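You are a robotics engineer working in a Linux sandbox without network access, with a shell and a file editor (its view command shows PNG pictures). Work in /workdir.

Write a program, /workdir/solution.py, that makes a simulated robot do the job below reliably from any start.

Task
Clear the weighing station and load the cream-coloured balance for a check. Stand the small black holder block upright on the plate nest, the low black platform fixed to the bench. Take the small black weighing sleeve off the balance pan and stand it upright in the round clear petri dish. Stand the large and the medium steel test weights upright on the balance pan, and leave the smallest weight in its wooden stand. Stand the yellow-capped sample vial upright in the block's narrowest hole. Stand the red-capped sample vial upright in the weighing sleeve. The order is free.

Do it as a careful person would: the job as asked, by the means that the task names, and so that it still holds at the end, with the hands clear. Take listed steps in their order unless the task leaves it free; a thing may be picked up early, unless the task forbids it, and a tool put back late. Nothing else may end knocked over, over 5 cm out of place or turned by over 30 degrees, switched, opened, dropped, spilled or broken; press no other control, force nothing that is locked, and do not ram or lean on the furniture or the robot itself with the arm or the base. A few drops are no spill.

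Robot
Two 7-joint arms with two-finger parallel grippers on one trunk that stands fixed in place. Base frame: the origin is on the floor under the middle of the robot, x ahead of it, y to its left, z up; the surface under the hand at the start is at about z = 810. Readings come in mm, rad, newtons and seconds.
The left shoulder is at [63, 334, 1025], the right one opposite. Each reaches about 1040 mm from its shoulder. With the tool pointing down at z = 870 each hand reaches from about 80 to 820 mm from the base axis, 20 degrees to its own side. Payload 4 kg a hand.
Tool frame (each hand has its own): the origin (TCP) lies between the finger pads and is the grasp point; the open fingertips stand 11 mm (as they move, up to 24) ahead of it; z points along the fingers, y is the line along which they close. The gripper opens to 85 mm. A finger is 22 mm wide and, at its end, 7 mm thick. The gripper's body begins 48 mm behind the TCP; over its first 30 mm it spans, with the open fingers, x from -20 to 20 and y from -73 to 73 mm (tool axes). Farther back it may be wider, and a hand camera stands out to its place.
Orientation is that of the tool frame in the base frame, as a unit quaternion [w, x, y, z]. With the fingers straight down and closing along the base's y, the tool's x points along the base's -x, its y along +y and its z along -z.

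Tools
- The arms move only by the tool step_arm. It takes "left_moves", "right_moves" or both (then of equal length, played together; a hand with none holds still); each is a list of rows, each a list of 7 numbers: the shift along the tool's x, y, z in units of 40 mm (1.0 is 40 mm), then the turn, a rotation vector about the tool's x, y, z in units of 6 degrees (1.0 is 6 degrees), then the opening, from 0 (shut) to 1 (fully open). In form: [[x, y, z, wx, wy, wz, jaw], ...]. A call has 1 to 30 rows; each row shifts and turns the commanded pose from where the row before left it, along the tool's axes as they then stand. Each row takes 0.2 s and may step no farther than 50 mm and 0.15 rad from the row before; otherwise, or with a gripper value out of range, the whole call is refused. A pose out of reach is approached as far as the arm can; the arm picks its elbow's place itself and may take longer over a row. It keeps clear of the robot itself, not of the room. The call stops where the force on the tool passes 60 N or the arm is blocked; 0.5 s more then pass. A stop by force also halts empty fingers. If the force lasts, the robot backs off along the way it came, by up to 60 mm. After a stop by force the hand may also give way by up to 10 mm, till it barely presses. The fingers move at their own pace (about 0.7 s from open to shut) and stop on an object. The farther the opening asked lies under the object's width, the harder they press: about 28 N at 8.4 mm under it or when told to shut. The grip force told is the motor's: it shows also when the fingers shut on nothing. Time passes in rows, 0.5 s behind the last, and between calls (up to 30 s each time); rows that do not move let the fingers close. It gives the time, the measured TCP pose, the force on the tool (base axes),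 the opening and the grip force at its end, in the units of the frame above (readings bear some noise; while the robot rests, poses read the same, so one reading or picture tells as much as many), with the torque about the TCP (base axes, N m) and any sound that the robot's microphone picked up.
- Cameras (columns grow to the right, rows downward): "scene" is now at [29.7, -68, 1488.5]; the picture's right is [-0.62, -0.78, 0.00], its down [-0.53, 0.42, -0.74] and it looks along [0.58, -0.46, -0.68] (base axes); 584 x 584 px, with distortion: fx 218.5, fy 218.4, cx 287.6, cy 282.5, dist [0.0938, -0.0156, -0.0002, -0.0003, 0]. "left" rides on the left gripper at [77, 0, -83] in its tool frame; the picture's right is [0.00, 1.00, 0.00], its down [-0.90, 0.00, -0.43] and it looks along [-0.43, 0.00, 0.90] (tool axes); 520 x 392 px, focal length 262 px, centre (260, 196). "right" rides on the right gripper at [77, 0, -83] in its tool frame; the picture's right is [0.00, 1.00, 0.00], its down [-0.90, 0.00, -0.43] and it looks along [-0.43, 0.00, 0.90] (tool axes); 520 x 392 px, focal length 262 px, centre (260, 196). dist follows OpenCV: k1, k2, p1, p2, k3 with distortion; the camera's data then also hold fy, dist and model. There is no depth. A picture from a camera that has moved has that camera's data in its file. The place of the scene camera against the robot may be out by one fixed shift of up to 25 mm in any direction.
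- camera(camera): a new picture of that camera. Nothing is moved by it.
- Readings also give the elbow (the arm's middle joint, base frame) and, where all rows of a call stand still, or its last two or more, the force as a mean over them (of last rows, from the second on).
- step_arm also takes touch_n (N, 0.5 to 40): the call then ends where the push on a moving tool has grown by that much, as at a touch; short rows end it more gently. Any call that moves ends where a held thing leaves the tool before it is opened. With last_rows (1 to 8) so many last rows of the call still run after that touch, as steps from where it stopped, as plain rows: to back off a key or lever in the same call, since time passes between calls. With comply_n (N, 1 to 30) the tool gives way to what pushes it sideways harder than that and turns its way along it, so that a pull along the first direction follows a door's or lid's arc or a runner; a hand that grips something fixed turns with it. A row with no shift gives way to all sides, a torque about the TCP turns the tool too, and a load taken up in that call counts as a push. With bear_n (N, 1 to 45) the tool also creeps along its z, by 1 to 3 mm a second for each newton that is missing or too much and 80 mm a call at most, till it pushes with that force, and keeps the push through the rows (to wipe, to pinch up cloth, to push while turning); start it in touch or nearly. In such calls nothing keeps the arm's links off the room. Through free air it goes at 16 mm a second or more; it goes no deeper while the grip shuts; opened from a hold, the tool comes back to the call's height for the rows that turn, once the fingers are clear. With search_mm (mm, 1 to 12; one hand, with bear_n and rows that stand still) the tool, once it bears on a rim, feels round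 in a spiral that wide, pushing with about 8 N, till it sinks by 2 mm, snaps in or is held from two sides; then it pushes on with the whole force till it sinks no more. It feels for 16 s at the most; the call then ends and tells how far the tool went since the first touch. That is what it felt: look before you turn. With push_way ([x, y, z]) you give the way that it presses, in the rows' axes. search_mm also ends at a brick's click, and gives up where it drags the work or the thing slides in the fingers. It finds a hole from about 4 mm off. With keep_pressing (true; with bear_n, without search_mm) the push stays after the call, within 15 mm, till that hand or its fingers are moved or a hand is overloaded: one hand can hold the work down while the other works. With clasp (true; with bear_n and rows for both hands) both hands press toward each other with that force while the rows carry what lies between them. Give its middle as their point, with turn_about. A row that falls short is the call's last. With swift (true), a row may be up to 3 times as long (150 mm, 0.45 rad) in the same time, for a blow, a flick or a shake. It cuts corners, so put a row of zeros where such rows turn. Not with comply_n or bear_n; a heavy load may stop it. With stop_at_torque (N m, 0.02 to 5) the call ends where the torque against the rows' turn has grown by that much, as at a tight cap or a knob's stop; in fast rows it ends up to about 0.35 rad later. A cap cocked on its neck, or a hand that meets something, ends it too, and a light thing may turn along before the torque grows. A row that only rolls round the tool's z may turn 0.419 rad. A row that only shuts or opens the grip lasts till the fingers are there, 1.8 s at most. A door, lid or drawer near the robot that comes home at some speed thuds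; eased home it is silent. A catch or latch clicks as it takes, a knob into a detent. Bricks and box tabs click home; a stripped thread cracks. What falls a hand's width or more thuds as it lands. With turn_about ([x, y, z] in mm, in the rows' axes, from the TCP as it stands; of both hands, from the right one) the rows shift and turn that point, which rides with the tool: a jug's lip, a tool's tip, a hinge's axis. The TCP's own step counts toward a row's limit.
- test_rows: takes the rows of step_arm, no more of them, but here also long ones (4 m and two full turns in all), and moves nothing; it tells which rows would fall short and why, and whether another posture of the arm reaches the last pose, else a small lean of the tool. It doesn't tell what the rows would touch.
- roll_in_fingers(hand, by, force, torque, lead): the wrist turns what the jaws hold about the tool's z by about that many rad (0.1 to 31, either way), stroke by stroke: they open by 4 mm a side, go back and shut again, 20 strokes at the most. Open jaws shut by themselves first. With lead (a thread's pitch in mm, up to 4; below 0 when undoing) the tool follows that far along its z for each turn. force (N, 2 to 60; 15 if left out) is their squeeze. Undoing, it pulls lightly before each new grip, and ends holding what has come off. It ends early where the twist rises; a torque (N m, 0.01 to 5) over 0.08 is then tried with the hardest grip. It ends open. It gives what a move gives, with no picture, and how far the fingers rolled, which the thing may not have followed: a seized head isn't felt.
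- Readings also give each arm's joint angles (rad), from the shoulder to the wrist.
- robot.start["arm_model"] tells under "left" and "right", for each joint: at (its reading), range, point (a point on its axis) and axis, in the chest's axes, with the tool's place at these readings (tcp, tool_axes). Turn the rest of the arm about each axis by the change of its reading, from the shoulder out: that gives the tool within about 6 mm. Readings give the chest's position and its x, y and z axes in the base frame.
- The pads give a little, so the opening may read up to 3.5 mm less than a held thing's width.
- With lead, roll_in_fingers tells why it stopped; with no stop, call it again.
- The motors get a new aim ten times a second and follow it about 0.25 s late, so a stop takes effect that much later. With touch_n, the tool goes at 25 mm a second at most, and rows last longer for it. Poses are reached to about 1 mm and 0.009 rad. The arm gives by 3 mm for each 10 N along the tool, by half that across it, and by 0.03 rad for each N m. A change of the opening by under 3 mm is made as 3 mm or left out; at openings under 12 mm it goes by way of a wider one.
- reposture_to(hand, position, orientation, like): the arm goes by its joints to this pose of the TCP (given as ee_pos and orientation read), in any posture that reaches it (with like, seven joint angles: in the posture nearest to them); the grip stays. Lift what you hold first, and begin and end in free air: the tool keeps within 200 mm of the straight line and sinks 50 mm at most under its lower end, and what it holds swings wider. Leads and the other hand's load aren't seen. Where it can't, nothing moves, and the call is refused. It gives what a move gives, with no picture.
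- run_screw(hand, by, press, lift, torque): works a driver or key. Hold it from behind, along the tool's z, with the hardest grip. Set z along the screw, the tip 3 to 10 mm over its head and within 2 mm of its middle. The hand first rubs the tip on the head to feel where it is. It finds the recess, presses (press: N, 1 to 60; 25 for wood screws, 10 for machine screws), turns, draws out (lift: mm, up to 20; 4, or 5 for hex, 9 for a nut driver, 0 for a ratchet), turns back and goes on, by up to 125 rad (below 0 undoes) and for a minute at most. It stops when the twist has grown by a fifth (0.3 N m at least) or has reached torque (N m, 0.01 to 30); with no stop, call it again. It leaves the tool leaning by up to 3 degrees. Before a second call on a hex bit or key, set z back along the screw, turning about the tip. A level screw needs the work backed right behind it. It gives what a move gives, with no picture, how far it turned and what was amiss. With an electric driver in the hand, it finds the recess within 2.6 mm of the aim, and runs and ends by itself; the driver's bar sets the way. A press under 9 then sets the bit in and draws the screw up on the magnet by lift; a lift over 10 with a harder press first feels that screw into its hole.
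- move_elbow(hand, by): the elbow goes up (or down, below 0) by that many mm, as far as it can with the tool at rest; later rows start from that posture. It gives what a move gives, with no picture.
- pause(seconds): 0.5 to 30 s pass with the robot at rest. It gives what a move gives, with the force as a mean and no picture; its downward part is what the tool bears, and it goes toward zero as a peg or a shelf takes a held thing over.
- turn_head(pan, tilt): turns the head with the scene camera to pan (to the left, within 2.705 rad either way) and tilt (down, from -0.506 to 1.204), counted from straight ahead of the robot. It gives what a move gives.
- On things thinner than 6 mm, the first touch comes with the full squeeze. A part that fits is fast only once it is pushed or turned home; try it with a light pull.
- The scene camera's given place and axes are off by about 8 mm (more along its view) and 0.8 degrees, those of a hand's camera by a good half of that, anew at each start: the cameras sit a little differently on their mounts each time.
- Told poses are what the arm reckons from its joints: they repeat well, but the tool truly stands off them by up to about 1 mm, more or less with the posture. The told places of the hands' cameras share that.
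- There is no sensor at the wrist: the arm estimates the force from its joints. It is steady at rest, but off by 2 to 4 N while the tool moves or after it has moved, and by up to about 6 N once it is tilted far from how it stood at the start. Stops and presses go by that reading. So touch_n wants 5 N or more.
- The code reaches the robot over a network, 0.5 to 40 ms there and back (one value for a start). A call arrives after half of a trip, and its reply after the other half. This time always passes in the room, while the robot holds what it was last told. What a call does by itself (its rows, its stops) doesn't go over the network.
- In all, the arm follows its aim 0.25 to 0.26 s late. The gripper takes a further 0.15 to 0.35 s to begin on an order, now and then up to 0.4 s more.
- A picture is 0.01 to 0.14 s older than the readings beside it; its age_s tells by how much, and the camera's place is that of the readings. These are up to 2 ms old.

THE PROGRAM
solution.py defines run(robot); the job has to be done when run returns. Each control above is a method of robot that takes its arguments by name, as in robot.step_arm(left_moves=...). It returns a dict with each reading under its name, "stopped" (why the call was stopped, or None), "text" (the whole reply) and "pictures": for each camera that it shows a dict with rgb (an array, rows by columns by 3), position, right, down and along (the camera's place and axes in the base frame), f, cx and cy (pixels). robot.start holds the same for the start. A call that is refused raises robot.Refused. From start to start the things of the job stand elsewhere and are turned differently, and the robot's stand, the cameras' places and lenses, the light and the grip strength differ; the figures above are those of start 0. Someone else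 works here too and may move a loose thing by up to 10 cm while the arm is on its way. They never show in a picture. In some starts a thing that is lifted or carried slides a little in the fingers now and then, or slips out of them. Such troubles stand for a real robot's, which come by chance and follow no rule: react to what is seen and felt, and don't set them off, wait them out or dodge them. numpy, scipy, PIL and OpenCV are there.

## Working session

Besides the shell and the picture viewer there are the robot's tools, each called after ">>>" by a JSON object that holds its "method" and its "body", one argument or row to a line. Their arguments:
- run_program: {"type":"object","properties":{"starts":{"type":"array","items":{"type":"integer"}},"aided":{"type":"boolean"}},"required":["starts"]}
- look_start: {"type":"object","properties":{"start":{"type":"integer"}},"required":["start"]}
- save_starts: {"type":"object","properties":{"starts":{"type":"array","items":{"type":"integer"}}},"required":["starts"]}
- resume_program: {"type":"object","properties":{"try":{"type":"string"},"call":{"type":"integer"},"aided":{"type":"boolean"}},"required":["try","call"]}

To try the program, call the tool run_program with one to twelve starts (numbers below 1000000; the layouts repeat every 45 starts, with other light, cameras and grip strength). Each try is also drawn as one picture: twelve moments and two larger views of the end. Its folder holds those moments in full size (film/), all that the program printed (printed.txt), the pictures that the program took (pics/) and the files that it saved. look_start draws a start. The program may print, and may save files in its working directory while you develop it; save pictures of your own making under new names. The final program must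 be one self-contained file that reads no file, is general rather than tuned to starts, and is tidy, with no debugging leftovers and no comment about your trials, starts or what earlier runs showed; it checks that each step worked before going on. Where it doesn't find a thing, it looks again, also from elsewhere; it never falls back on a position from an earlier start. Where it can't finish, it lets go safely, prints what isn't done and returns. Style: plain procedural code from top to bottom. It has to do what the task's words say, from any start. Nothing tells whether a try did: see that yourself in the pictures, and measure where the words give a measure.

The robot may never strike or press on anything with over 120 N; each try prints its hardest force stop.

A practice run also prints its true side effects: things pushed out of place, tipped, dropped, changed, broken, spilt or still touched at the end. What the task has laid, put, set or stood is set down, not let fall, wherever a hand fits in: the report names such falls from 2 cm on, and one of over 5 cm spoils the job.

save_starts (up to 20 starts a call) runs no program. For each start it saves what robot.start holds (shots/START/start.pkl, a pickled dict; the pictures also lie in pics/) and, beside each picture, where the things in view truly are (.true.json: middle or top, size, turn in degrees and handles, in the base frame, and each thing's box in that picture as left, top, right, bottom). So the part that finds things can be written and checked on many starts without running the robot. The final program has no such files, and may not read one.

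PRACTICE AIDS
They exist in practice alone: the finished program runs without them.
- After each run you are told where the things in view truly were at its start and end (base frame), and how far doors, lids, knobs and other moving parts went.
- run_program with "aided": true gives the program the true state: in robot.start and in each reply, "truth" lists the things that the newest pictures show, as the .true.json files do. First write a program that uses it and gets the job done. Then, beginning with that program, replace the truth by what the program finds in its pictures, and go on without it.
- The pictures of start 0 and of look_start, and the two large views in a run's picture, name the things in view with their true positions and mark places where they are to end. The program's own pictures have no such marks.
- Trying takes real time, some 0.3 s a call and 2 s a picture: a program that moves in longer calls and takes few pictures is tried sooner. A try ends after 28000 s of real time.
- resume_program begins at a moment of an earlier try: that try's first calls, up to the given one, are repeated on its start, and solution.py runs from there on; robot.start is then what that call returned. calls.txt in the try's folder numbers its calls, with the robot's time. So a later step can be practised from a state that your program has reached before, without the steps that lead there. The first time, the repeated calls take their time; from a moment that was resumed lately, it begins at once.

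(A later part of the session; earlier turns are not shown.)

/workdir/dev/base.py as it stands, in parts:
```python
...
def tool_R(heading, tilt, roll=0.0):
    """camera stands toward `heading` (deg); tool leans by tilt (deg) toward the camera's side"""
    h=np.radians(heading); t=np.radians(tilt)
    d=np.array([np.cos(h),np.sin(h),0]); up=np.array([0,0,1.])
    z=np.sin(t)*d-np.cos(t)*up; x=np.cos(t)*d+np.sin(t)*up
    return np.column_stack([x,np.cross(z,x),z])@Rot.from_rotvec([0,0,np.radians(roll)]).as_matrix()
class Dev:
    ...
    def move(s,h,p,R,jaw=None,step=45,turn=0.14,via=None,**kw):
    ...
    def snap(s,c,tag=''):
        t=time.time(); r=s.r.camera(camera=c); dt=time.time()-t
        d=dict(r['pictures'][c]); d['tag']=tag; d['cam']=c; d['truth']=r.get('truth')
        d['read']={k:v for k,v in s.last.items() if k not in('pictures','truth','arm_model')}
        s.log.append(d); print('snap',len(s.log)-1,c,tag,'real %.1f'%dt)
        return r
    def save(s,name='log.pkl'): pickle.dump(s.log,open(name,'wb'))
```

>>> {"method": "run_program", "body": {
  "starts": [0],
  "aided": true
}}

```text
start 0: the program ran to its end; ended at 30 s after 32 calls; force stops 0; side effects: none; picture: runs/004_start0/film.png
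truly, at the start (base frame, mm): vial holder block middle [845.0, -528.0, 836.0], turned 140.0 degrees; plate nest top [447.0, -716.0, 839.0], turned 0.0 degrees; weighing sleeve top [742.0, -253.0, 871.0], turned 0.0 degrees; petri dish top [672.0, -815.0, 814.0], turned 111.0 degrees; hundred gram test weight middle [365.0, -231.0, 829.0], turned -79.0 degrees; weighing pan top [742.0, -253.0, 868.0], turned 0.0 degrees; fifty gram test weight middle [419.0, -327.0, 825.0], turned -111.0 degrees; sample vial middle [408.0, -771.0, 833.0], turned -64.0 degrees; holder block narrow hole top [846.0, -546.0, 835.0], turned 140.0 degrees; sample vial middle [316.0, -227.0, 833.0], turned 104.0 degrees; vial cap middle [534.0, -193.0, 946.0], turned -114.0 degrees; vial cap middle [514.0, -193.0, 946.0], turned -89.0 degrees; vial cap middle [494.0, -193.0, 946.0], turned -58.0 degrees; vial cap middle [474.0, -193.0, 946.0], turned -53.0 degrees; vial cap middle [534.0, -213.0, 946.0], turned -136.0 degrees; glass vial middle [534.0, -193.0, 926.0], turned -114.0 degrees
truly, at the end (base frame, mm): vial holder block middle [845.0, -528.0, 836.0], turned 140.0 degrees; weighing sleeve top [742.0, -253.0, 871.0], turned 0.0 degrees; petri dish top [672.0, -815.0, 814.0], turned 111.0 degrees; hundred gram test weight middle [365.0, -231.0, 829.0], turned -79.0 degrees; weighing pan top [742.0, -253.0, 868.0], turned 0.0 degrees; fifty gram test weight middle [419.0, -327.0, 825.0], turned -111.0 degrees; holder block narrow hole top [846.0, -546.0, 835.0], turned 140.0 degrees; sample vial middle [316.0, -227.0, 833.0], turned 104.0 degrees; balance tare key middle [865.0, -250.0, 1065.0], slid to -0.0 (shut 0.0, open 2.0); balance calibrate key middle [865.0, -295.0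, 1065.0], slid to -0.0 (shut 0.0, open 2.0); balance power key middle [865.0, -205.0, 1065.0], slid to -0.0 (shut 0.0, open 2.0); vial cap middle [534.0, -253.0, 946.0], turned 109.0 degrees; vial cap middle [534.0, -233.0, 946.0], turned -165.0 degrees; vial cap middle [534.0, -213.0, 946.0], turned -136.0 degrees; vial cap middle [534.0, -193.0, 946.0], turned -114.0 degrees; vial cap middle [514.0, -253.0, 946.0], turned -166.0 degrees
truly, parts that move: rear clamp jaw slides from -1 (shut) to 3 (open) mm: -1.1 at the start, -1.1 to -1.1 on the way, -1.1 at the end; front clamp jaw slides from -1 (shut) to 3 (open) mm: -1.1 at the start, -1.1 to -1.1 on the way, -1.1 at the end; balance calibrate key slides from 0 (shut) to 2 (open) mm: -0 at the start, -0 to -0 on the way, -0 at the end; balance tare key slides from 0 (shut) to 2 (open) mm: -0 at the start, -0 to -0 on the way, -0 at the end; balance power key slides from 0 (shut) to 2 (open) mm: -0 at the start, -0 to -0 on the way, -0 at the end
002 -0.   ] t 10.9 real 1.5 None q [0.862, 0.283, 1.03, 1.143, -0.251, 1.84, -3.06] elbow [146.0, -242.0, 1427.0] []
snap 3 right survey real 0.4
move right [ 450. -260. 1200.] err [-0.2 -0.8 -0.1] [ 0.002  0.001 -0.002] t 13.3 real 2.3 None q [1.883, 0.265, 2.082, 1.497, -0.291, 1.426, -2.976] elbow [38.9, -215.0, 1429.1] []
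snap 4 right survey real 0.6
move right [ 550. -400. 1200.] err [ 0.  -0.1 -0.2] [-0.005  0.    -0.006] t 15.3 real 1.0 None q [2.347, -0.607, 1.855, 0.873, 0.517, 1.859, -2.449] elbow [235.1, -488.1, 1373.9] []
snap 5 right survey real 0.6
move right [ 600. -500. 1150.] err [-0.4  0.5 -0.5] [-0.003 -0.003 -0.   ] t 17.1 real 1.4 None q [2.545, -0.838, 1.915, 0.517, 0.902, 2.049, -1.525] elbow [323.0, -492.2, 1311.1] []
snap 6 right survey real 0.4
move right [ 650. -500. 1100.] err [-27.2   0.9  23.1] [ 0.004  0.222 -0.004] t 18.9 real 1.1 None q [2.635, -0.883, 2.641, 0.297, 0.192, 2.051, -1.316] elbow [350.9, -471.0, 1293.9] []
snap 7 right survey real 0.6
move right [ 650. -500. 1150.] err [-23.5   1.1 -21.5] [ 0.066 -0.159  0.422] t 19.8 real 0.5 None q [2.681, -0.873, 2.803, 0.267, 0.101, 2.056, -1.19] elbow [355.9, -457.1, 1297.0] []
snap 8 right survey real 0.4
move right [ 650. -600. 1100.] err [0.5 0.4 0.6] [-0.001 -0.001 -0.004] t 22.5 real 2.3 None q [2.253, -0.705, 2.293, 0.913, 0.429, 1.361, 0.255] elbow [242.1, -528.9, 1347.8] []
snap 9 right survey real 0.4
move right [ 500. -700. 1100.] err [ 0.3 -0.5  0.5] [ 0.     0.008 -0.004] t 24.1 real 0.8 None q [2.138, -0.752, 2.34, 0.726, 0.525, 1.796, 0.496] elbow [225.8, -560.9, 1335.1] []
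snap 10 right survey real 0.6
move right [ 450. -450. 1150.] err [ 0.1 -0.2 -1. ] [-0.008  0.004 -0.004] t 25.8 real 1.9 None q [2.161, -0.29, 2.239, 1.297, 0.234, 1.655, 0.124] elbow [137.0, -416.9, 1429.1] []
snap 11 right survey real 0.5
move right [ 450. -250. 1150.] err [ 0.2  0.3 -1.5] [-0.006  0.    -0.   ] t 27.3 real 1.7 None q [2.601, -0.281, 2.166, 1.325, 0.239, 1.656, -0.394] elbow [164.0, -374.1, 1430.0] []
snap 12 right survey real 0.4
move right [ 600. -250. 1200.] err [ 0.4  0.4 -1.6] [ 0.001 -0.005 -0.004] t 28.6 real 1.4 None q [2.754, -0.422, 2.201, 1.049, 0.489, 1.504, -0.405] elbow [221.0, -379.0, 1411.0] []
snap 13 right survey real 0.4
move right [ 700. -253. 1200.] err [ 1.4  0.4 -1.3] [-0.003 -0.006 -0.005] t 29.7 real 1.2 None q [2.848, -0.55, 2.248, 0.927, 0.639, 1.346, -0.4] elbow [271.1, -377.1, 1386.0] []
snap 14 right survey real 0.6
snap 15 scene  real 0.6
```

```bash
cd /workdir; ls -R runs/004_start0 | head -80; head -c 4500 runs/004_start0/printed.txt; head -20 runs/004_start0/calls.txt
```

```text
runs/004_start0:
calls.txt
film
film.png
log.pkl
pics
printed.txt
solution.py

runs/004_start0/film:
00_0s.png
01_6s.png
02_6s.png
03_13s.png
04_19s.png
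05_19s.png
06_24s.png
07_24s.png
08_30s.png
09_30s.png
10_30s.png
11_30s.png

runs/004_start0/pics:
000_left.json
000_left.png
000_right.json
000_right.png
000_scene.json
000_scene.png
002_right.json
002_right.png
006_right.json
006_right.png
008_right.json
008_right.png
010_right.json
010_right.png
013_right.json
013_right.png
015_right.json
015_right.png
017_right.json
017_right.png
020_right.json
020_right.png
022_right.json
022_right.png
024_right.json
024_right.png
027_right.json
027_right.png
029_right.json
029_right.png
031_right.json
031_right.png
033_right.json
033_right.png
036_right.json
036_right.png
037_scene.json
037_scene.png
/workdir/runs/004_start0 ['.link', 'solution.py', 'printed.txt', 'pics'] 2
['stopped', 'text', 'time', 'left_ee_pos', 'left_orientation', 'left_contact_force', 'left_moment', 'left_finger_gap', 'left_grip_force', 'left_joint angles', 'left_elbow', 'right_ee_pos', 'right_orientation', 'right_contact_force', 'right_moment', 'right_finger_gap', 'right_grip_force', 'right_joint angles', 'right_elbow', 'chest position', 'chest axes', 'head pan, tilt', 'truth', 'pictures', 'arm_model'] <class 'list'>
move left [ 380.  250. 1200.] err [ 0.6  0.  -1. ] [ 0.  0. -0.] t 3.1 real 2.0 None q [0.199, 0.056, -0.045, 1.311, 0.002, 1.775, 2.897] elbow [84.0, 330.9, 1445.2] []
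time: 3.1
left_ee_pos: [380.6, 250.0, 1199.0]
left_orientation: [0.0, 0.0, 1.0, 0.0]
left_contact_force: [-1.4, -0.5, -0.6]
left_moment: [0.16, -0.09, -0.03]
left_finger_gap: 85.2
left_grip_force: 0.1
left_joint angles: [0.199, 0.056, -0.045, 1.311, 0.002, 1.775, 2.897]
left_elbow: [84.0, 330.9, 1445.2]
right_ee_pos: [328.9, -501.2, 1128.8]
right_orientation: [0.0, 0.0, 1.0, 0.0]
right_contact_force: [-0.3, -1.5, -1.6]
right_moment: [0.22, -0.08, 0.07]
right_finger_gap: 85.2
right_grip_force: 0.0
right_joint angles: [-0.504, 0.009, 0.068, 1.585, 0.0, 1.548, -2.569]
right_elbow: [61.0, -337.0, 1445.9]
left joints allow a turn about the tool's z of: [0.175, -5.934]
chest position: [-0.1, 0.1, 1024.7]
chest axes: [[1.0, 0.0, 0.0], [0.0, 1.0, 0.0], [0.0, 0.0, 1.0]]
head pan, tilt: [-0.67, 0.742]
['stopped', 'text', 'time', 'left_ee_pos', 'left_orientation', 'left_contact_force', 'left_moment', 'left_finger_gap', 'left_grip_force', 'left_joint angles', 'left_elbow', 'right_ee_pos', 'right_orientation', 'right_contact_force', 'right_moment', 'right_finger_gap', 'right_grip_force', 'right_joint angles', 'right_elbow', "left joints allow a turn about the tool's z of", 'chest position', 'chest axes', 'head pan, tilt', 'truth', 'pictures']
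snap 0 right  real 0.4
taken
['stopped', 'text', 'taken', 'truth', 'pictures']
move right [ 330. -500. 1200.] err [ 0.1 -0.3 -0.4] [ 0.002 -0.002 -0.   ] t 4.0 real 1.0 None q [-0.494, 0.023, 0.075, 1.344, -0.002, 1.773, -2.573] elbow [66.8, -339.9, 1445.0] []
move right [ 450. -750. 1150.] err [-0.9  0.   0.9] [-0.002  0.002 -0.   ] t 6.0 real 2.0 None q [-0.778, 0.742, 0.208, 0.421, -0.154, 1.988, -2.271] elbow [258.9, -533.8, 1333.7] []
snap 1 right survey real 0.6
move right [ 500. -500. 1180.] err [ 0.  -0.3 -0.6] [ 0.  0. -0.] t 8.5 real 2.4 None q [-0.288, 0.407, 0.157, 0.915, -0.065, 1.824, -2.724] elbow [218.9, -382.9, 1411.0] []
snap 2 right survey real 0.4
move right [ 450. -260. 1200.] err [-0.4 -0.6  0.3] [ 0.002 -0.002 -0.   ] t 10.9 real 1.5 None q [0.862, 0.283, 1.03, 1.143, -0.251, 1.84, -3.06] elbow [146.0, -242.0, 1427.0] []
snap 3 right survey real 0.4
move right [ 450. -260. 1200.] err [-0.2 -0.8 -0.1] [ 0.002  0.001 -0.002] t 13.3 real 2.3 None q [1.883, 0.265, 2.082, 1.497, -0.291, 1.426, -2.976] elbow [38.9, -215.0, 1429.1] []
snap 4 right survey real 0.6
move right [ 550. -400. 1200.] err [ 0.  -0.1 -0.2] [-0.005  0.    -0.006] t 15.3 real 1.0 None q [2.347, -0.607, 1.855, 0.873, 0.517, 1.859, -2.449] elbow [235.1, -488.1, 1373.9] []
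snap 5 right survey real 0.6
move right [ 600. -500. 1150.] err [-0.4  0.5 -0.5] [-0.003 -0.003 -0.   ] t 17.1 real 1.4 None q [2.545, -0.838, 1.915, 0.517, 0.902, 2.049, -1.525] elbow [323.0, -492.2, 1311.1] []
snap 6 right survey real 0.4
move right [ 650. -500. 1100.] err [-27.2   0.9  23.1] [ 0.004  0.222 -0.004] t 18.9 real 1.1 None q [2.635, -0.883, 2.641, 0.297, 0.192, 2.051, -1.316] elbow [350.9, -471.0, 1293.9] []
snap 7 right survey real 0.6
move right [ 650. -500. 1150.] err [-23.5   1.1 -21.5] [ 0.066 -0.159  0.422] t 19.8 real 0.5 None q [2.681, -0.873, 2.803, 0.267, 0.101, 2.056, -1.19] elbow [355.9, -457.1, 1297.0] []
snap 8 right survey real 0.4
move right [ 650. -600. 1100.] err [0.5 0.4 0.6] [-0.001 -0.001 -0.004] t 22.5 real 2.3 None q [2.253, -0.705, 2.293, 0.913, 0.429, 1.361, 0.255] elbow [242.1, -528.9, 1347.8] []
snap 9 right survey real 0.4
move right [ 500. -700. 1100.] err [ 0.3 -0.5  0.5] [ 0.     0.008 -0.004] t 24.1 real 0.8 None q [2.138, -0.752, 2.34, 0.726, 0.525, 1.796, 0.496] elbow [225.8, -560.9, 1335.1] []
snap 10 right survey real 0.6
move right [ 450. -450. 1150.] err [ 0.1 -0.2 -1. ] [-0.008  0.004 -0.004] t 25.8 real 1.9 None q [2.161, -0.29, 2.239, 1.297, 0.234, 1.655, 0.124] elbow [137.0, -416.9, 1429.1] []
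snap 11 right survey real 0.5
mo1 3.1 s step_arm
2 3.1 s camera
3 4.0 s step_arm
4 6.0 s step_arm
5 6.0 s camera
6 8.5 s step_arm
7 8.5 s camera
8 10.9 s step_arm
9 10.9 s camera
10 13.3 s step_arm
11 13.3 s camera
12 15.3 s step_arm
13 15.3 s camera
14 17.1 s step_arm
15 17.1 s camera
16 18.9 s step_arm
17 18.9 s camera
18 19.8 s step_arm
19 19.8 s camera
20 22.5 s step_arm
```

```bash
cd /workdir; cat > dev/mont.py <<'E'
import sys,pickle,numpy as np,cv2
def mont(ims,cols,out,scale=1,labels=None):
    h=max(i.shape[0] for i in ims); w=max(i.shape[1] for i in ims)
    rows=-(-len(ims)//cols); W=np.zeros((rows*h,cols*w,3),np.uint8)
    for k,i in enumerate(ims):
        y,x=k//cols*h,k%cols*w; W[y:y+i.shape[0],x:x+i.shape[1]]=i
        if labels: cv2.putText(W,str(labels[k]),(x+3,y+14),0,0.5,(0,255,0),1)
    if scale!=1: W=cv2.resize(W,None,fx=scale,fy=scale,interpolation=cv2.INTER_CUBIC if scale>1 else cv2.INTER_AREA)
    cv2.imwrite(out,W[:,:,::-1])
if __name__=='__main__':
    L=pickle.load(open(sys.argv[1],'rb')); idx=eval(sys.argv[2]); g=float(sys.argv[5]) if len(sys.argv)>5 else 1
    mont([(255*(L[i]['rgb']/255.)**g).astype(np.uint8) for i in idx],int(sys.argv[3]),'/tmp/m.png',float(sys.argv[4]),list(idx))
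E
python3 dev/mont.py runs/004_start0/log.pkl "[1,2,3,4,5,6,7,9,10,12,13,14]" 3 1 0.75
```

```text
(no output)
```

View /tmp/m.png

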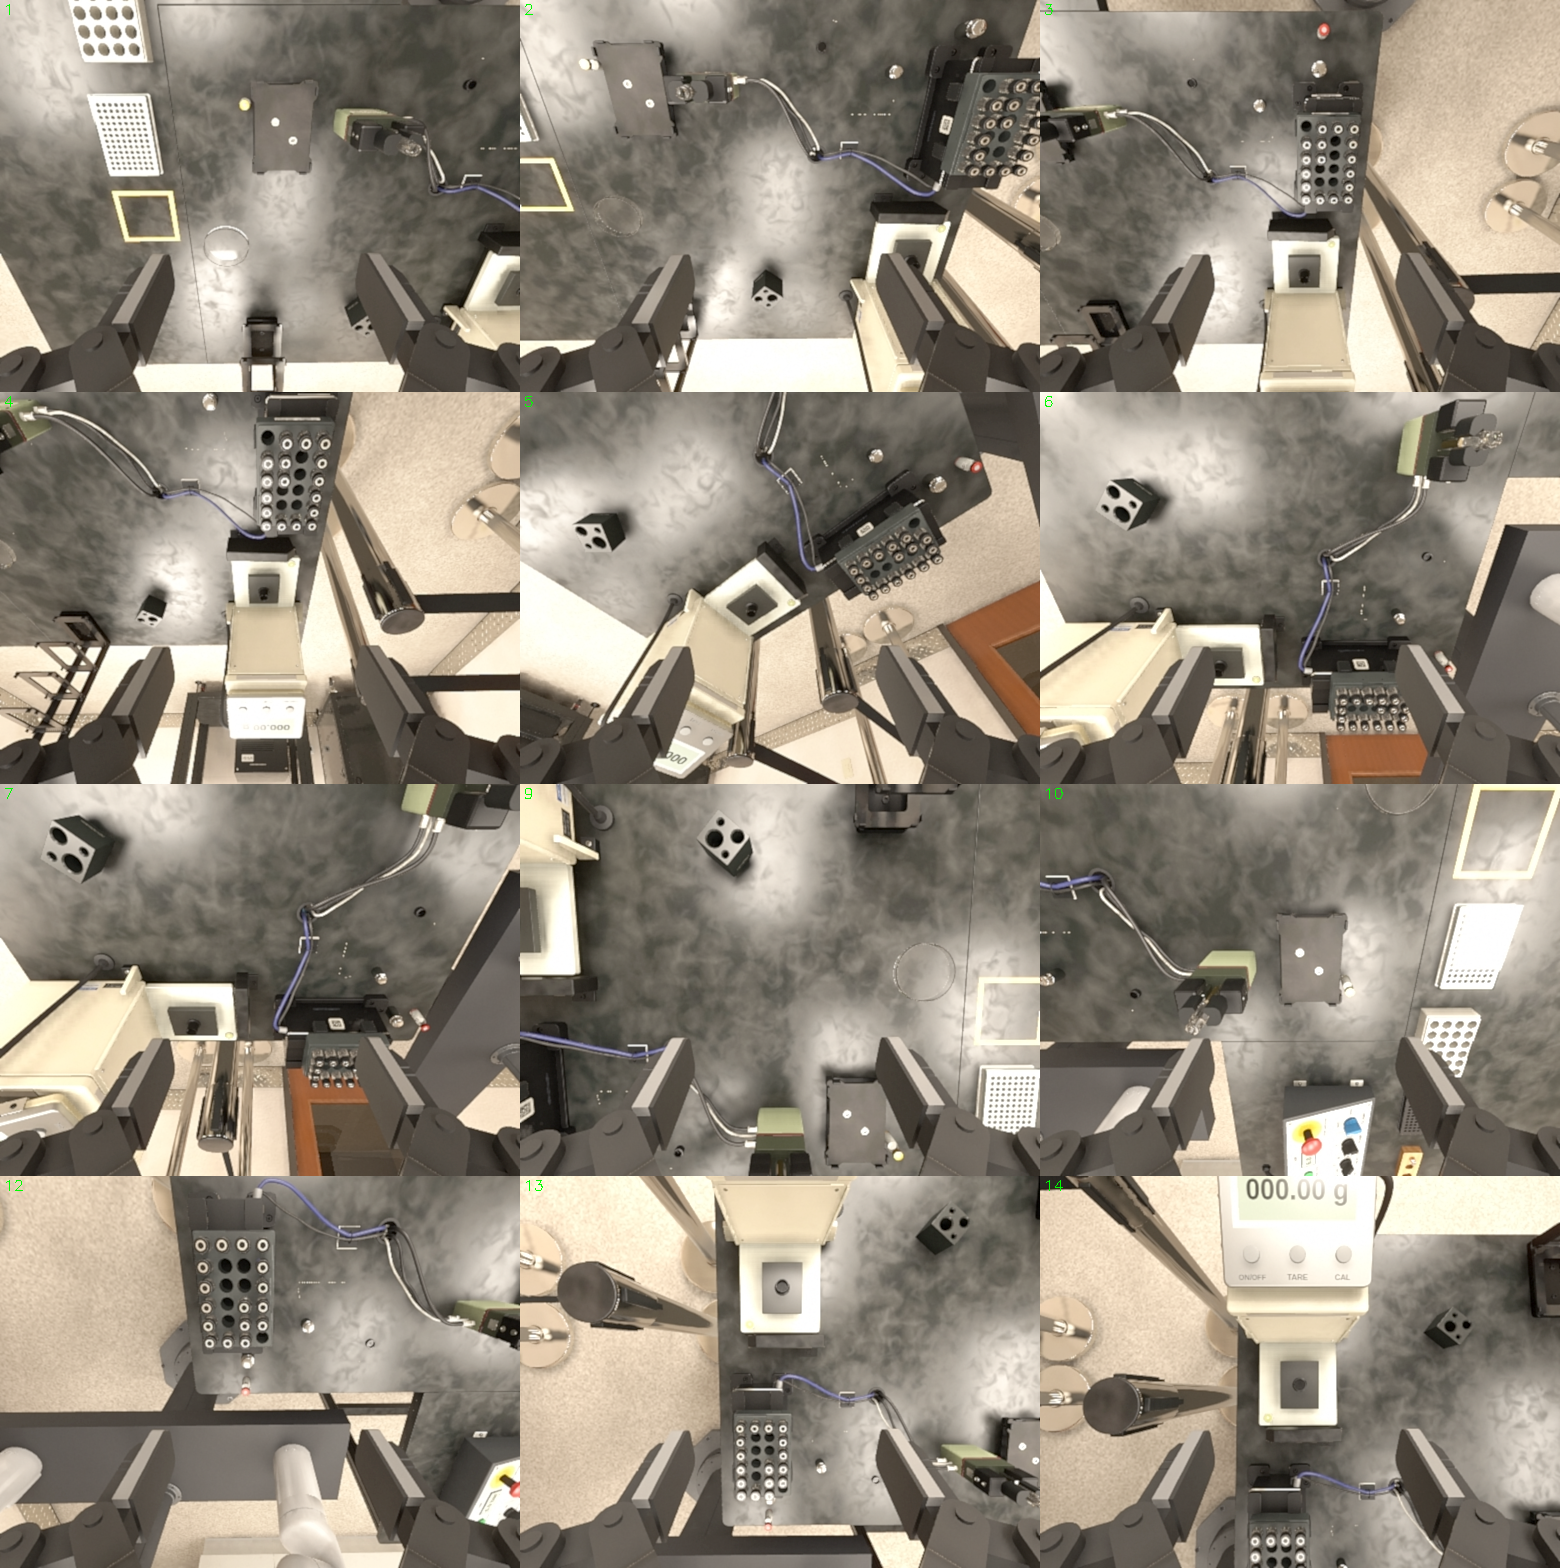

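```bash
cd /workdir; cat > dev/ba.py <<'E'
import pickle,numpy as np,cv2,sys,itertools
from scipy.spatial.transform import Rotation as Rot
from scipy.optimize import least_squares
def camR(p): return np.column_stack([p['right'],p['down'],p['along']])
def orth(R):
    u,_,v=np.linalg.svd(R); return u@v
def rays(p,uv,f=None): 
    uv=np.atleast_2d(uv); return np.column_stack([(uv[:,0]-p['cx'])/p['f'],(uv[:,1]-p['cy'])/p['f'],np.ones(len(uv))])
def fix(p,x):
    R=orth(camR(p)); return np.array(p['position'])+R@x[:3], R@Rot.from_rotvec(x[3:6]).as_matrix()
def feats(p):
    g=cv2.cvtColor(p['rgb'],cv2.COLOR_RGB2GRAY); g=cv2.createCLAHE(3,(6,6)).apply(g)
    m=np.full(g.shape,255,np.uint8); m[230:,:190]=0; m[230:,330:]=0
    k,d=cv2.SIFT_create(3000,contrastThreshold=0.015,enable_precise_upscale=True).detectAndCompute(g,m)
    return np.array([a.pt for a in k]),d
def calib(L,verbose=True,nx=6):
    F=[feats(p) for p in L]; M=[]
    for i,j in itertools.combinations(range(len(L)),2):
        if np.linalg.norm(L[i]['position']-L[j]['position'])<15: continue
        m=cv2.BFMatcher().knnMatch(F[i][1],F[j][1],2); m=[a for a,b in m if a.distance<0.75*b.distance]
        if len(m)<8: continue
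        M.append((i,j,F[i][0][[a.queryIdx for a in m]],F[j][0][[a.trainIdx for a in m]]))
    def res(x):
        C=[fix(p,x) for p in L]; out=[]
        off=x[6:8] if nx>6 else np.zeros(2); sc=np.array([1,1,1+x[8]]) if nx>8 else 1
        for i,j,a,b in M:
            ra=(rays(L[i],a+off)*sc)@C[i][1].T; rb=(rays(L[j],b+off)*sc)@C[j][1].T; t=C[j][0]-C[i][0]; t=t/np.linalg.norm(t)
            na=np.cross(t,ra); nb=np.cross(t,rb)
            out.append(262*np.sum(na*rb,1)/np.sqrt((na**2).sum(1)+(nb**2).sum(1)))
        return np.concatenate(out)
    x=np.zeros(nx)
    for fs in (3,1,0.4):
        s=least_squares(res,x,loss='cauchy',f_scale=fs,x_scale=[1,1,1,.003,.003,.003,1,1,.003][:nx]); x=s.x
    r=res(x); inl=abs(r)<1.5
    if verbose:
        J=s.jac; print('n',len(r),'inl',inl.sum(),'rms',r[inl].std().round(3),'x',np.round(x[:3],2),np.round(np.degrees(x[3:6]),3),np.round(x[6:],4),'sd',np.round(np.sqrt(np.diag(np.linalg.inv(J.T@J)))[:3]*r[inl].std(),2))
    return x
if __name__=='__main__':
    L=[p for p in pickle.load(open(sys.argv[1],'rb')) if p['cam']==sys.argv[2]]
    x=calib(L); calib(L,nx=8); calib(L,nx=9); calib(L[::2]); calib(L[1::2]); calib(L[:8]); calib(L[7:])
    for p in L:
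        R=Rot.from_quat(np.roll(p['read'][sys.argv[2]+'_orientation'],-1)).as_matrix()
        print(np.round(R.T@(p['position']-p['read'][sys.argv[2]+'_ee_pos']),2),np.round(R.T@p['along'],4),np.round(R.T@p['right'],4),p['age_s'])
E
time python3 dev/ba.py runs/004_start0/log.pkl right
```

```text
n 6016 inl 4108 rms 0.357 x [-2.47 -4.34 -3.59] [-0.136  0.305  0.348] [] sd [0.05 0.19 0.15]
n 6016 inl 4103 rms 0.349 x [-2.79 -4.85 -3.51] [-0.156  0.195  0.327] [0.7761 0.2056] sd [0.07 0.27 0.18]
n 6016 inl 4109 rms 0.352 x [-2.82 -5.2  -1.06] [-0.09   0.182  0.323] [ 0.8727  0.7457 -0.0059] sd [0.07 0.29 0.46]
n 1248 inl 734 rms 0.376 x [-2.86 -2.75 -2.68] [0.141 0.331 0.397] [] sd [0.13 0.29 0.32]
n 1072 inl 746 rms 0.324 x [-2.07 -3.62 -4.58] [-0.1    0.272  0.36 ] [] sd [0.07 0.28 0.24]
n 1942 inl 1386 rms 0.308 x [-3.09 -3.13 -3.05] [0.03  0.371 0.325] [] sd [0.29 0.33 0.26]
n 1649 inl 1210 rms 0.363 x [-0.45 -7.24 -4.4 ] [-0.579  0.072  0.223] [] sd [0.17 0.44 0.35]
[ 76.7  -0.3 -83.7] [-0.4317 -0.0024  0.902 ] [0.0011 1.     0.0032] 0.037
[ 76.87  -0.33 -83.55] [-0.4323 -0.0026  0.9017] [0.0014 1.     0.0035] 0.049
[ 76.8  -0.4 -83.9] [-0.4314 -0.0017  0.9022] [0.0013 1.     0.0025] 0.046
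[ 76.83  -0.37 -83.65] [-0.4312 -0.001   0.9023] [0.0018 1.     0.0018] 0.036
[ 76.79  -0.26 -83.36] [-0.4334 -0.0011  0.9012] [5.0e-04 1.0e+00 1.4e-03] 0.046
[ 77.06  -0.44 -83.65] [-0.4296 -0.0019  0.903 ] [0.0011 1.0001 0.0027] 0.034
[ 7.736e+01  4.000e-02 -8.372e+01] [-4.280e-01 -6.000e-04  9.037e-01] [0.0017 1.     0.0013] 0.04
[ 7.685e+01  2.000e-02 -8.383e+01] [-0.4263 -0.0019  0.9046] [0.001  1.     0.0025] 0.045
[ 77.15  -0.12 -83.87] [-4.265e-01  1.000e-04  9.045e-01] [5.0000e-04 1.0001e+00 1.0000e-04] 0.025
[ 77.49   0.44 -83.49] [-0.4297  0.0037  0.9029] [ 0.0023  1.     -0.003 ] 0.028
[ 77.07   0.21 -83.79] [-0.4299  0.0036  0.9029] [ 0.0013  1.     -0.0033] 0.044
[ 77.13   0.68 -83.59] [-0.4294  0.0015  0.903 ] [ 2.0000e-04  1.0001e+00 -1.4000e-03] 0.026
[ 76.9   0.2 -83.8] [-0.429   0.004   0.9033] [ 0.002   1.     -0.0034] 0.042
[ 77.22   0.15 -83.67] [-0.4291  0.0051  0.9032] [ 0.0018  1.     -0.0049] 0.025
[ 76.85   0.31 -83.63] [-0.4278  0.0026  0.9039] [ 0.002  1.    -0.002] 0.032
real	0m36.924s
user	1m7.340s
sys	0m0.755s
```

```bash
cd /workdir; cat > /tmp/c.py <<'E'
import pickle,numpy as np
from scipy.spatial.transform import Rotation as Rot
np.set_printoptions(suppress=True,linewidth=200)
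for s in [0,1,2,3,4,5,6,45,90]:
  st=pickle.load(open(f'shots/{s}/start.pkl','rb'))
  for h in ['left','right']:
    p=st['pictures'][h]; R=Rot.from_quat(np.roll(st[h+'_orientation'],-1)).as_matrix(); m=st['arm_model'][h]
    print(s,h,np.round(R.T@(p['position']-st[h+'_ee_pos']),2),np.round(R.T@p['along'],4),np.round(R.T@p['right'],4),np.round(np.array(m['tcp'])+st['chest position']-st[h+'_ee_pos'],1),np.round(np.array(m['at'])-st[h+'_joint angles'],4))
E
python3 /tmp/c.py
cat > dev/rect.py <<'E'
import numpy as np,cv2,pickle,sys
sys.path.insert(0,'/workdir/dev')
from ba import fix
from mont import mont
def proj(p,x,P):
    c,R=fix(p,x); q=(P-c)@R
    return np.stack([p['cx']+p['f']*q[...,0]/q[...,2],p['cy']+p['f']*q[...,1]/q[...,2]],-1)
def rect(p,x,axis,val,ur,vr,s=2,grid=20,g=0.75,org=(0,0,0)):
    u=np.arange(ur[0],ur[1],1/s); v=np.arange(vr[1],vr[0],-1/s); U,V=np.meshgrid(u,v); W=np.full_like(U,val)
    P=np.stack({'x':[W,U,V],'y':[U,W,V],'z':[U,V,W]}[axis],-1)+org
    uv=proj(p,x,P).astype(np.float32)
    im=cv2.remap((255*(p['rgb']/255.)**g).astype(np.uint8),uv[...,0],uv[...,1],cv2.INTER_CUBIC); o=im.copy()
    for a in range(-2000,2000,grid):
        if ur[0]<a<ur[1]: X=int((a-ur[0])*s); cv2.line(o,(X,0),(X,9999),(0,255,255)); 
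        if vr[0]<a<vr[1]: Y=int((vr[1]-a)*s); cv2.line(o,(0,Y),(9999,Y),(0,255,255))
    im=cv2.addWeighted(im,.78,o,.22,0)
    for a in range(-2000,2000,grid*2):
        if ur[0]<a<ur[1]: X=int((a-ur[0])*s); cv2.putText(im,str(a),(X-12,im.shape[0]-4),0,.38,(255,0,0))
        if vr[0]<a<vr[1]: Y=int((vr[1]-a)*s); cv2.putText(im,str(a),(0,Y+4),0,.38,(255,0,0))
    return im
E
cat > /tmp/v.py <<'E'
import sys; sys.path.insert(0,'/workdir/dev')
from rect import *
L=pickle.load(open('runs/004_start0/log.pkl','rb')); x=np.array([-2.47,-4.34,-3.59,*np.radians([-.136,.305,.348])])
O=(446.5,-716,0)
mont([rect(L[i],x,'y',405,(180,560),(790,1130),org=O) for i in (6,7)]+[rect(L[13],x,'z',868,(180,560),(300,640),org=O),rect(L[14],x,'z',1065,(250,630),(300,640),org=O)],2,'/tmp/m.png')
E
python3 /tmp/v.py
```

```text
0 left [ 77.7   0.5 -81.7] [-0.4315 -0.002   0.9021] [0.0013 1.     0.0029] [-0.1 -0.1 -0.2] [ 0.0003 -0.0011  0.0008  0.0011  0.0001 -0.0007  0.0011]
0 right [ 76.8  -0.4 -83.7] [-0.4316 -0.0024  0.902 ] [0.0011 1.     0.0032] [0.  0.1 0. ] [ 0.0001  0.0003 -0.0003 -0.0006 -0.0004 -0.0001 -0.0007]
1 left [ 76.56   1.26 -81.84] [-0.4316  0.0001  0.902 ] [-0.0005  1.     -0.0003] [0.1 0.2 0. ] [ 0.0001 -0.     -0.0012  0.0001  0.0005  0.0003  0.0003]
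1 right [ 77.33  -0.09 -83.86] [-0.43   -0.0006  0.9029] [-0.0007  1.      0.0004] [ 0.2  0.1 -0.1] [0.001  0.0004 0.0003 0.0006 0.0004 0.0001 0.0004]
2 left [ 76.4  -1.  -82.4] [-0.431  -0.0001  0.9024] [-0.0008  1.     -0.0003] [ 0.  -0.1  0.1] [ 0.0003  0.0004 -0.0004  0.0003  0.0009 -0.0004 -0.0002]
2 right [ 76.9   0.1 -83.5] [-0.4323  0.      0.9018] [-0.0003  1.     -0.0001] [ 0.  -0.1 -0.1] [ 0.0007 -0.0011 -0.0009 -0.0002  0.0005  0.0006  0.001 ]
3 left [ 75.9  -0.3 -82. ] [-0.4289 -0.0018  0.9033] [-0.0015  1.      0.0013] [ 0.1  0.1 -0. ] [-0.001   0.0013 -0.0006 -0.0005 -0.0002 -0.0005 -0.    ]
3 right [ 75.84   0.46 -81.15] [-0.4289 -0.0016  0.9034] [-0.0018  1.      0.0009] [ 0.3  0.1 -0.1] [-0.0005 -0.0007  0.0005 -0.     -0.0003  0.0002  0.0002]
4 left [ 77.8  -0.8 -81.9] [-0.4303  0.0015  0.9027] [ 0.0012  1.     -0.001 ] [-0.1  0.  -0.1] [-0.0005  0.0009  0.0003  0.0003 -0.0006  0.0001  0.0008]
4 right [ 76.64  -0.25 -83.79] [-0.4306  0.0008  0.9026] [ 0.0007  1.     -0.0006] [0.1 0.1 0. ] [ 0.0009  0.0003 -0.     -0.0004  0.0002  0.0001 -0.0008]
5 left [ 76.2   0.9 -81.7] [-0.4305  0.0002  0.9027] [-0.0006  1.     -0.0005] [-0.1  0.1  0. ] [-0.0004  0.001  -0.0005 -0.0001  0.0006  0.0007  0.0005]
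5 right [ 77.37   0.05 -83.45] [-0.4306  0.0006  0.9025] [ 0.0009  1.     -0.0002] [0. 0. 0.] [ 0.0004 -0.0005 -0.0005 -0.     -0.0011  0.0003 -0.0004]
6 left [ 76.6  -1.1 -82.1] [-0.4305  0.0003  0.9026] [-0.0001  1.     -0.0004] [0.2 0.2 0.2] [-0.0003  0.0003 -0.0005  0.0006  0.0005  0.0002 -0.0005]
6 right [ 76.47   0.35 -83.65] [-0.4317 -0.0001  0.902 ] [0.0011 1.     0.0007] [0.1 0.1 0. ] [ 0.0007  0.0004  0.0002 -0.0002 -0.0002 -0.0002  0.0002]
45 left [ 77.7  -0.5 -82.2] [-0.4311 -0.0003  0.9024] [0.0001 1.     0.0004] [-0.1  0.   0. ] [ 0.001   0.0006 -0.0004  0.0005 -0.0005  0.0002  0.0007]
45 right [ 76.5   0.1 -83.4] [-0.4311 -0.0002  0.9023] [0.0006 1.     0.0006] [0.  0.  0.1] [-0.0005  0.0006 -0.0004  0.0012 -0.0007  0.0004  0.0005]
90 left [ 77.7  -0.5 -82.2] [-0.4294 -0.0009  0.9031] [0.0004 1.     0.0012] [ 0.2 -0.1  0. ] [-0.0003  0.0003 -0.0001  0.0001 -0.0006 -0.0009 -0.0001]
90 right [ 76.7   0.1 -83.5] [-0.4296 -0.0005  0.903 ] [0.0007 1.     0.0008] [-0.1  0.1 -0.1] [-0.0008  0.0004  0.0003  0.0008  0.0011  0.0003  0.0005]
```

View /tmp/m.png

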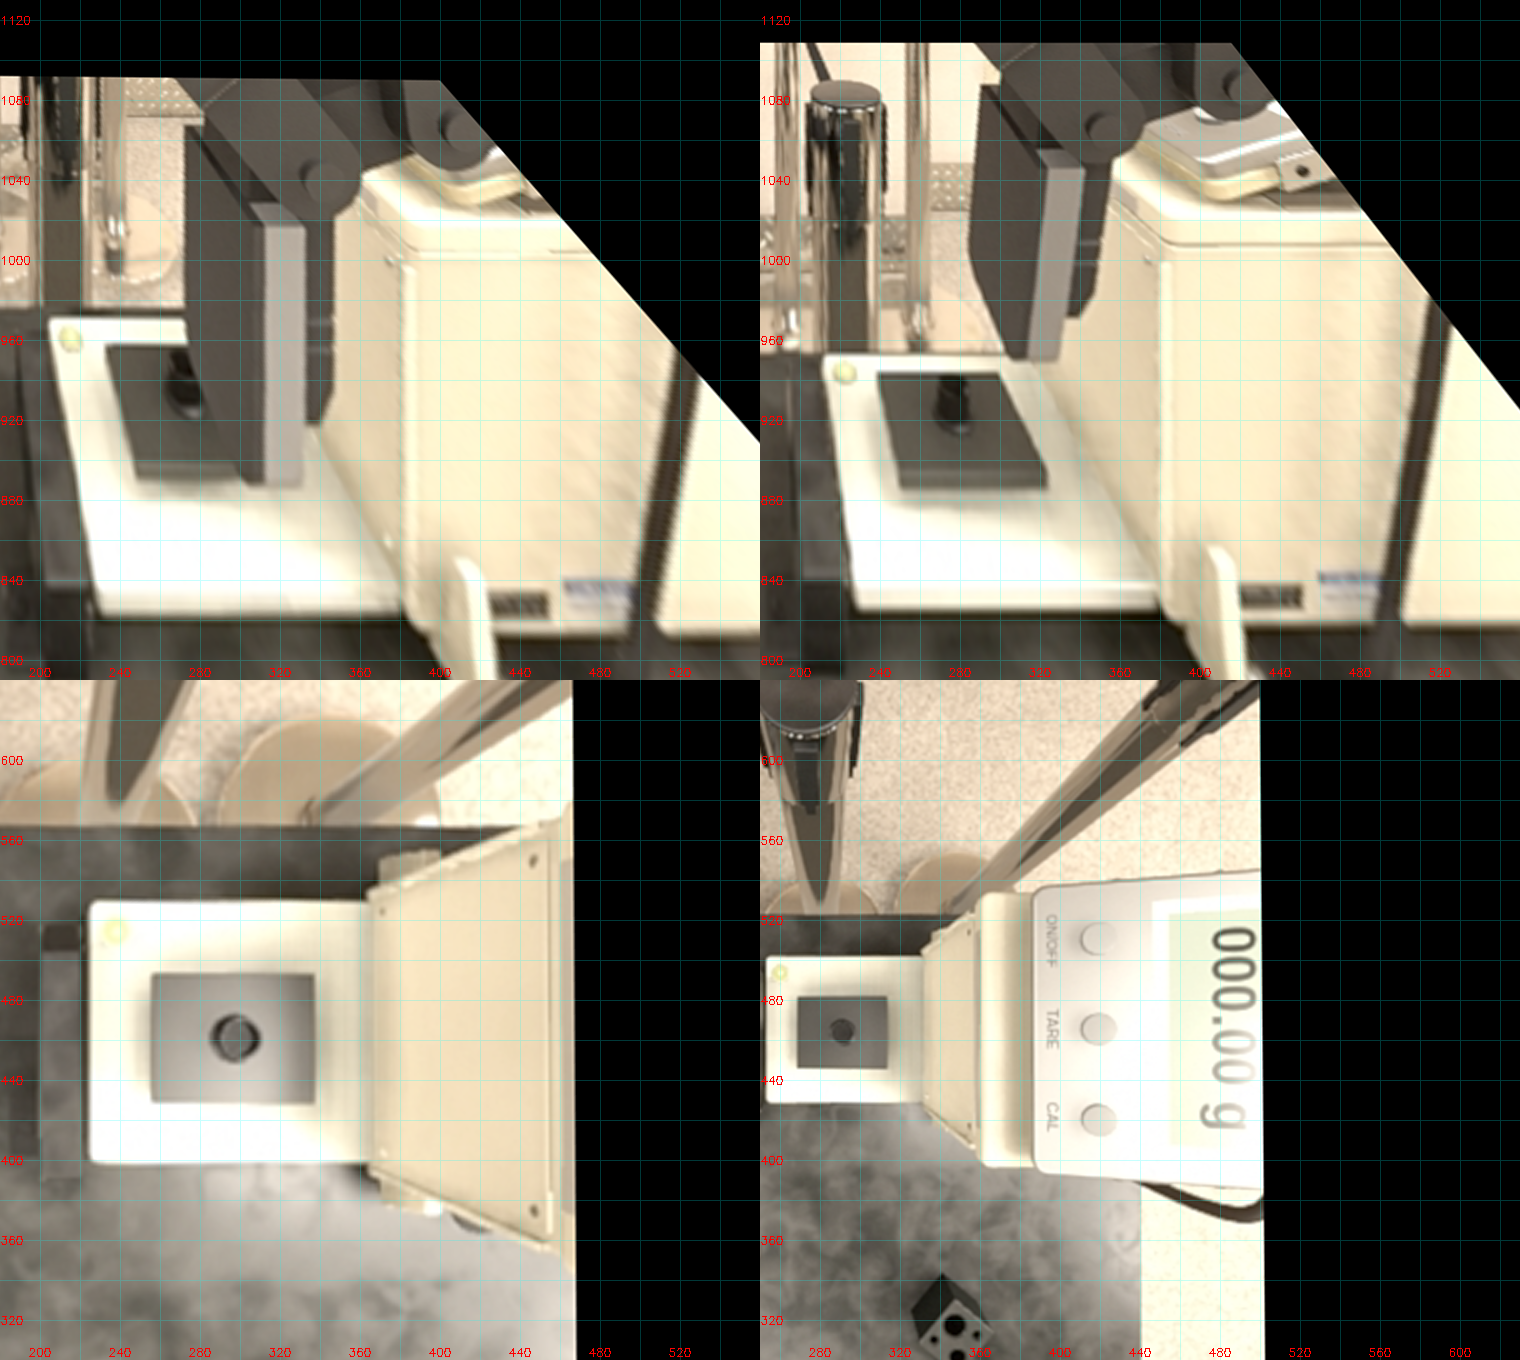

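```bash
cd /workdir; cat dev/base.py > solution.py; cat >> solution.py <<'E'

def run(robot):
    d=Dev(robot); h='right'
    def look(p,R,tag,jaw=None):
        d.move(h,p,R,jaw); a=d.last
        d.last=robot.pause(seconds=0.5); print('  settle',np.round(np.array(d.last[h+'_ee_pos'])-a[h+'_ee_pos'],1),'F',d.last[h+'_contact_force'],'gap',d.last[h+'_finger_gap'],d.last[h+'_grip_force'])
        d.snap(h,tag)
    d.move('left',[380,250,1200],tool_R(180,0))
    R=tool_R(270,0)
    d.move(h,[400,-450,1050],R)
    look([419,-327,1000],R,'w50'); look([419,-327,900],R,'w50',0.5); look([419,-327,860],R,'w50')
    d.move(h,[419,-327,1000],R)
    R=tool_R(200,0)
    look([345,-231,1000],R,'w100',0.4);look([316,-227,900],R,'red'); look([316,-227,866],R,'red')
    look([316,-227,866],R,'red grip',0.05)
    look([316,-227,900],R,'red held'); d.move(h,[316,-227,1050],R)
    R=tool_R(200,0); d.move(h,[600,-400,1050],R)
    look([640,-400,900],R,'held'); look([640,-400,866.5],R,'held down'); look([640,-400,866.5],R,'released',0.45); d.move(h,[640,-400,950],R)
    R=tool_R(270,30)
    look([640,-410,880],R,'side',1); d.move(h,[640,-400,1000],R)
    R=tool_R(360,25)
    d.move(h,[640,-400,1050],R); look([845,-528,960],R,'block'); look([835,-528,900],R,'block'); d.move(h,[800,-528,1000],R)
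    look([672,-815,950],tool_R(320,25),'dish');look([672,-815,860],tool_R(320,25),'dish'); d.move(h,[600,-700,1080],tool_R(270,0))
    R=tool_R(180,-15); d.move(h,[600,-400,1080],R)
    look([720,-253,1000],R,'pan',0.5); look([735,-253,930],R,'pan'); d.move(h,[650,-253,1080],R)
    R=tool_R(240,-35); look([700,-330,960],R,'pan side',1)
    d.move(h,[600,-400,1080],tool_R(180,0))
    for j in (1,.6,.3,0): look([330,-20,1000] if 0 else [330,-60,1120],tool_R(200,0),'fingers',j)
    d.save()
E
```

```text
(no output)
```

>>> {"method": "run_program", "body": {
  "starts": [0],
  "aided": true
}}

```text
start 0: the program ran to its end; ended at 95 s after 82 calls; force stops 0; side effects: none; picture: runs/005_start0/film.png
truly, at the start (base frame, mm): vial holder block middle [845.0, -528.0, 836.0], turned 140.0 degrees; plate nest top [447.0, -716.0, 839.0], turned 0.0 degrees; weighing sleeve top [742.0, -253.0, 871.0], turned 0.0 degrees; petri dish top [672.0, -815.0, 814.0], turned 111.0 degrees; hundred gram test weight middle [365.0, -231.0, 829.0], turned -79.0 degrees; weighing pan top [742.0, -253.0, 868.0], turned 0.0 degrees; fifty gram test weight middle [419.0, -327.0, 825.0], turned -111.0 degrees; sample vial middle [408.0, -771.0, 833.0], turned -64.0 degrees; holder block narrow hole top [846.0, -546.0, 835.0], turned 140.0 degrees; sample vial middle [316.0, -227.0, 833.0], turned 104.0 degrees; vial cap middle [534.0, -193.0, 946.0], turned -114.0 degrees; vial cap middle [514.0, -193.0, 946.0], turned -89.0 degrees; vial cap middle [494.0, -193.0, 946.0], turned -58.0 degrees; vial cap middle [474.0, -193.0, 946.0], turned -53.0 degrees; vial cap middle [534.0, -213.0, 946.0], turned -136.0 degrees; glass vial middle [534.0, -193.0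, 926.0], turned -114.0 degrees
truly, at the end (base frame, mm): vial holder block middle [845.0, -528.0, 836.0], turned 140.0 degrees; plate nest top [447.0, -716.0, 839.0], turned 0.0 degrees; weighing sleeve top [742.0, -253.0, 871.0], turned 0.0 degrees; petri dish top [672.0, -815.0, 814.0], turned 111.0 degrees; hundred gram test weight middle [365.0, -231.0, 829.0], turned -79.0 degrees; weighing pan top [742.0, -253.0, 868.0], turned 0.0 degrees; fifty gram test weight middle [419.0, -327.0, 825.0], turned -111.0 degrees; sample vial middle [408.0, -771.0, 833.0], turned -64.0 degrees; holder block narrow hole top [846.0, -546.0, 835.0], turned 140.0 degrees; sample vial middle [640.0, -401.0, 833.0], turned 102.0 degrees; vial cap middle [434.0, -193.0, 946.0], turned -30.0 degrees; vial cap middle [454.0, -193.0, 946.0], turned 165.0 degrees; vial cap middle [434.0, -213.0, 946.0], turned -11.0 degrees; glass vial middle [434.0, -193.0, 926.0], turned -30.0 degrees; vial cap middle [474.0, -193.0, 946.0], turned -53.0 degrees; vial cap middle [434.0, -233.0, 946.0], turned 145.0 degrees
truly, parts that move: rear clamp jaw slides from -1 (shut) to 3 (open) mm: -1.1 at the start, -1.1 to -1.1 on the way, -1.1 at the end; front clamp jaw slides from -1 (shut) to 3 (open) mm: -1.1 at the start, -1.1 to -1.1 on the way, -1.1 at the end
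56, 1.59, 0.035, -1.559, 2.042, -0.92] elbow [366.0, -538.2, 1226.1] []
move right [ 600. -400. 1080.] err [-0.6  0.2  0.7] [ 0.002 -0.003 -0.   ] t 70.5 real 2.9 None q [0.6, 0.852, 1.754, 1.353, -1.089, 1.684, -2.26] elbow [332.1, -158.9, 1297.0] []
move right [ 720. -253. 1000.] err [-0.7 -0.4  1.2] [-0.    -0.001 -0.002] t 72.8 real 1.3 None q [0.635, 1.082, 1.63, 1.038, -1.286, 1.625, -2.684] elbow [369.1, -117.3, 1217.0] []
  settle [ 0.  -0.1 -0.2] F [0.3, 0.2, -0.2] gap 42.5 0.1
snap 16 right pan real 0.3
move right [ 735. -253.  930.] err [-0.9 -0.8  1.2] [-0.002  0.001 -0.002] t 74.9 real 0.6 None q [0.637, 1.18, 1.585, 1.108, -1.349, 1.525, -2.642] elbow [382.0, -106.0, 1179.0] []
  settle [ 0.  -0.1  0.3] F [1.4, -0.5, -0.1] gap 42.5 0.0
snap 17 right pan real 0.3
move right [ 650. -253. 1080.] err [-0.2  0.   1.2] [-0.    -0.001 -0.002] t 77.9 real 1.0 None q [0.761, 0.939, 1.745, 1.145, -1.164, 1.726, -2.627] elbow [317.0, -103.1, 1268.1] []
move right [ 700. -330.  960.] err [-0.6 -0.4  1.6] [ 0.002 -0.006 -0.007] t 80.0 real 1.5 None q [0.264, 1.0, 1.253, 1.269, -1.511, 1.698, -1.218] elbow [407.9, -247.1, 1246.9] []
  settle [-0.2  0.   0. ] F [0.9, -1.0, 2.3] gap 85.2 0.0
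snap 18 right pan side real 0.5
move right [ 600. -400. 1080.] err [-0.5 -0.3  0.5] [ 0.002 -0.004  0.006] t 83.4 real 1.2 None q [0.394, 0.846, 1.475, 0.988, -0.899, 1.876, -2.484] elbow [359.1, -218.2, 1299.1] []
move right [ 330.  -60. 1120.] err [-0.1 -1.1 -0.1] [ 0.003 -0.004  0.001] t 86.6 real 3.0 None q [1.712, 0.761, 1.983, 1.477, -0.738, 1.916, -2.697] elbow [33.0, -37.1, 1325.9] []
  settle [-0.1  0.  -0.1] F [-0.6, -0.5, -1.8] gap 85.2 0.0
snap 19 right fingers real 0.5
move right [ 330.  -60. 1120.] err [-0.2 -1.1 -0.2] [ 0.003 -0.004  0.001] t 88.9 real 1.0 None q [1.712, 0.761, 1.983, 1.477, -0.738, 1.916, -2.697] elbow [33.0, -37.1, 1325.9] []
  settle [0. 0. 0.] F [-0.6, -0.5, -2.0] gap 51.1 0.1
snap 20 right fingers real 0.4
move right [ 330.  -60. 1120.] err [-0.7 -0.4  0.1] [ 0.003 -0.004  0.001] t 91.8 real 0.7 None q [1.716, 0.761, 1.983, 1.477, -0.738, 1.918, -2.698] elbow [32.0, -37.1, 1325.1] []
  settle [ 0.   0.  -0.1] F [-1.3, -0.8, -1.3] gap 25.2 0.1
snap 21 right fingers real 0.4
move right [ 330.  -60. 1120.] err [-0.7 -0.4  0. ] [ 0.003 -0.004  0.001] t 93.9 real 0.6 None q [1.714, 0.761, 1.983, 1.477, -0.738, 1.918, -2.698] elbow [32.1, -37.1, 1325.3] []
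  settle [0. 0. 0.] F [-1.3, -0.8, -1.1] gap 0.0 20.3
snap 22 right fingers real 0.6
```

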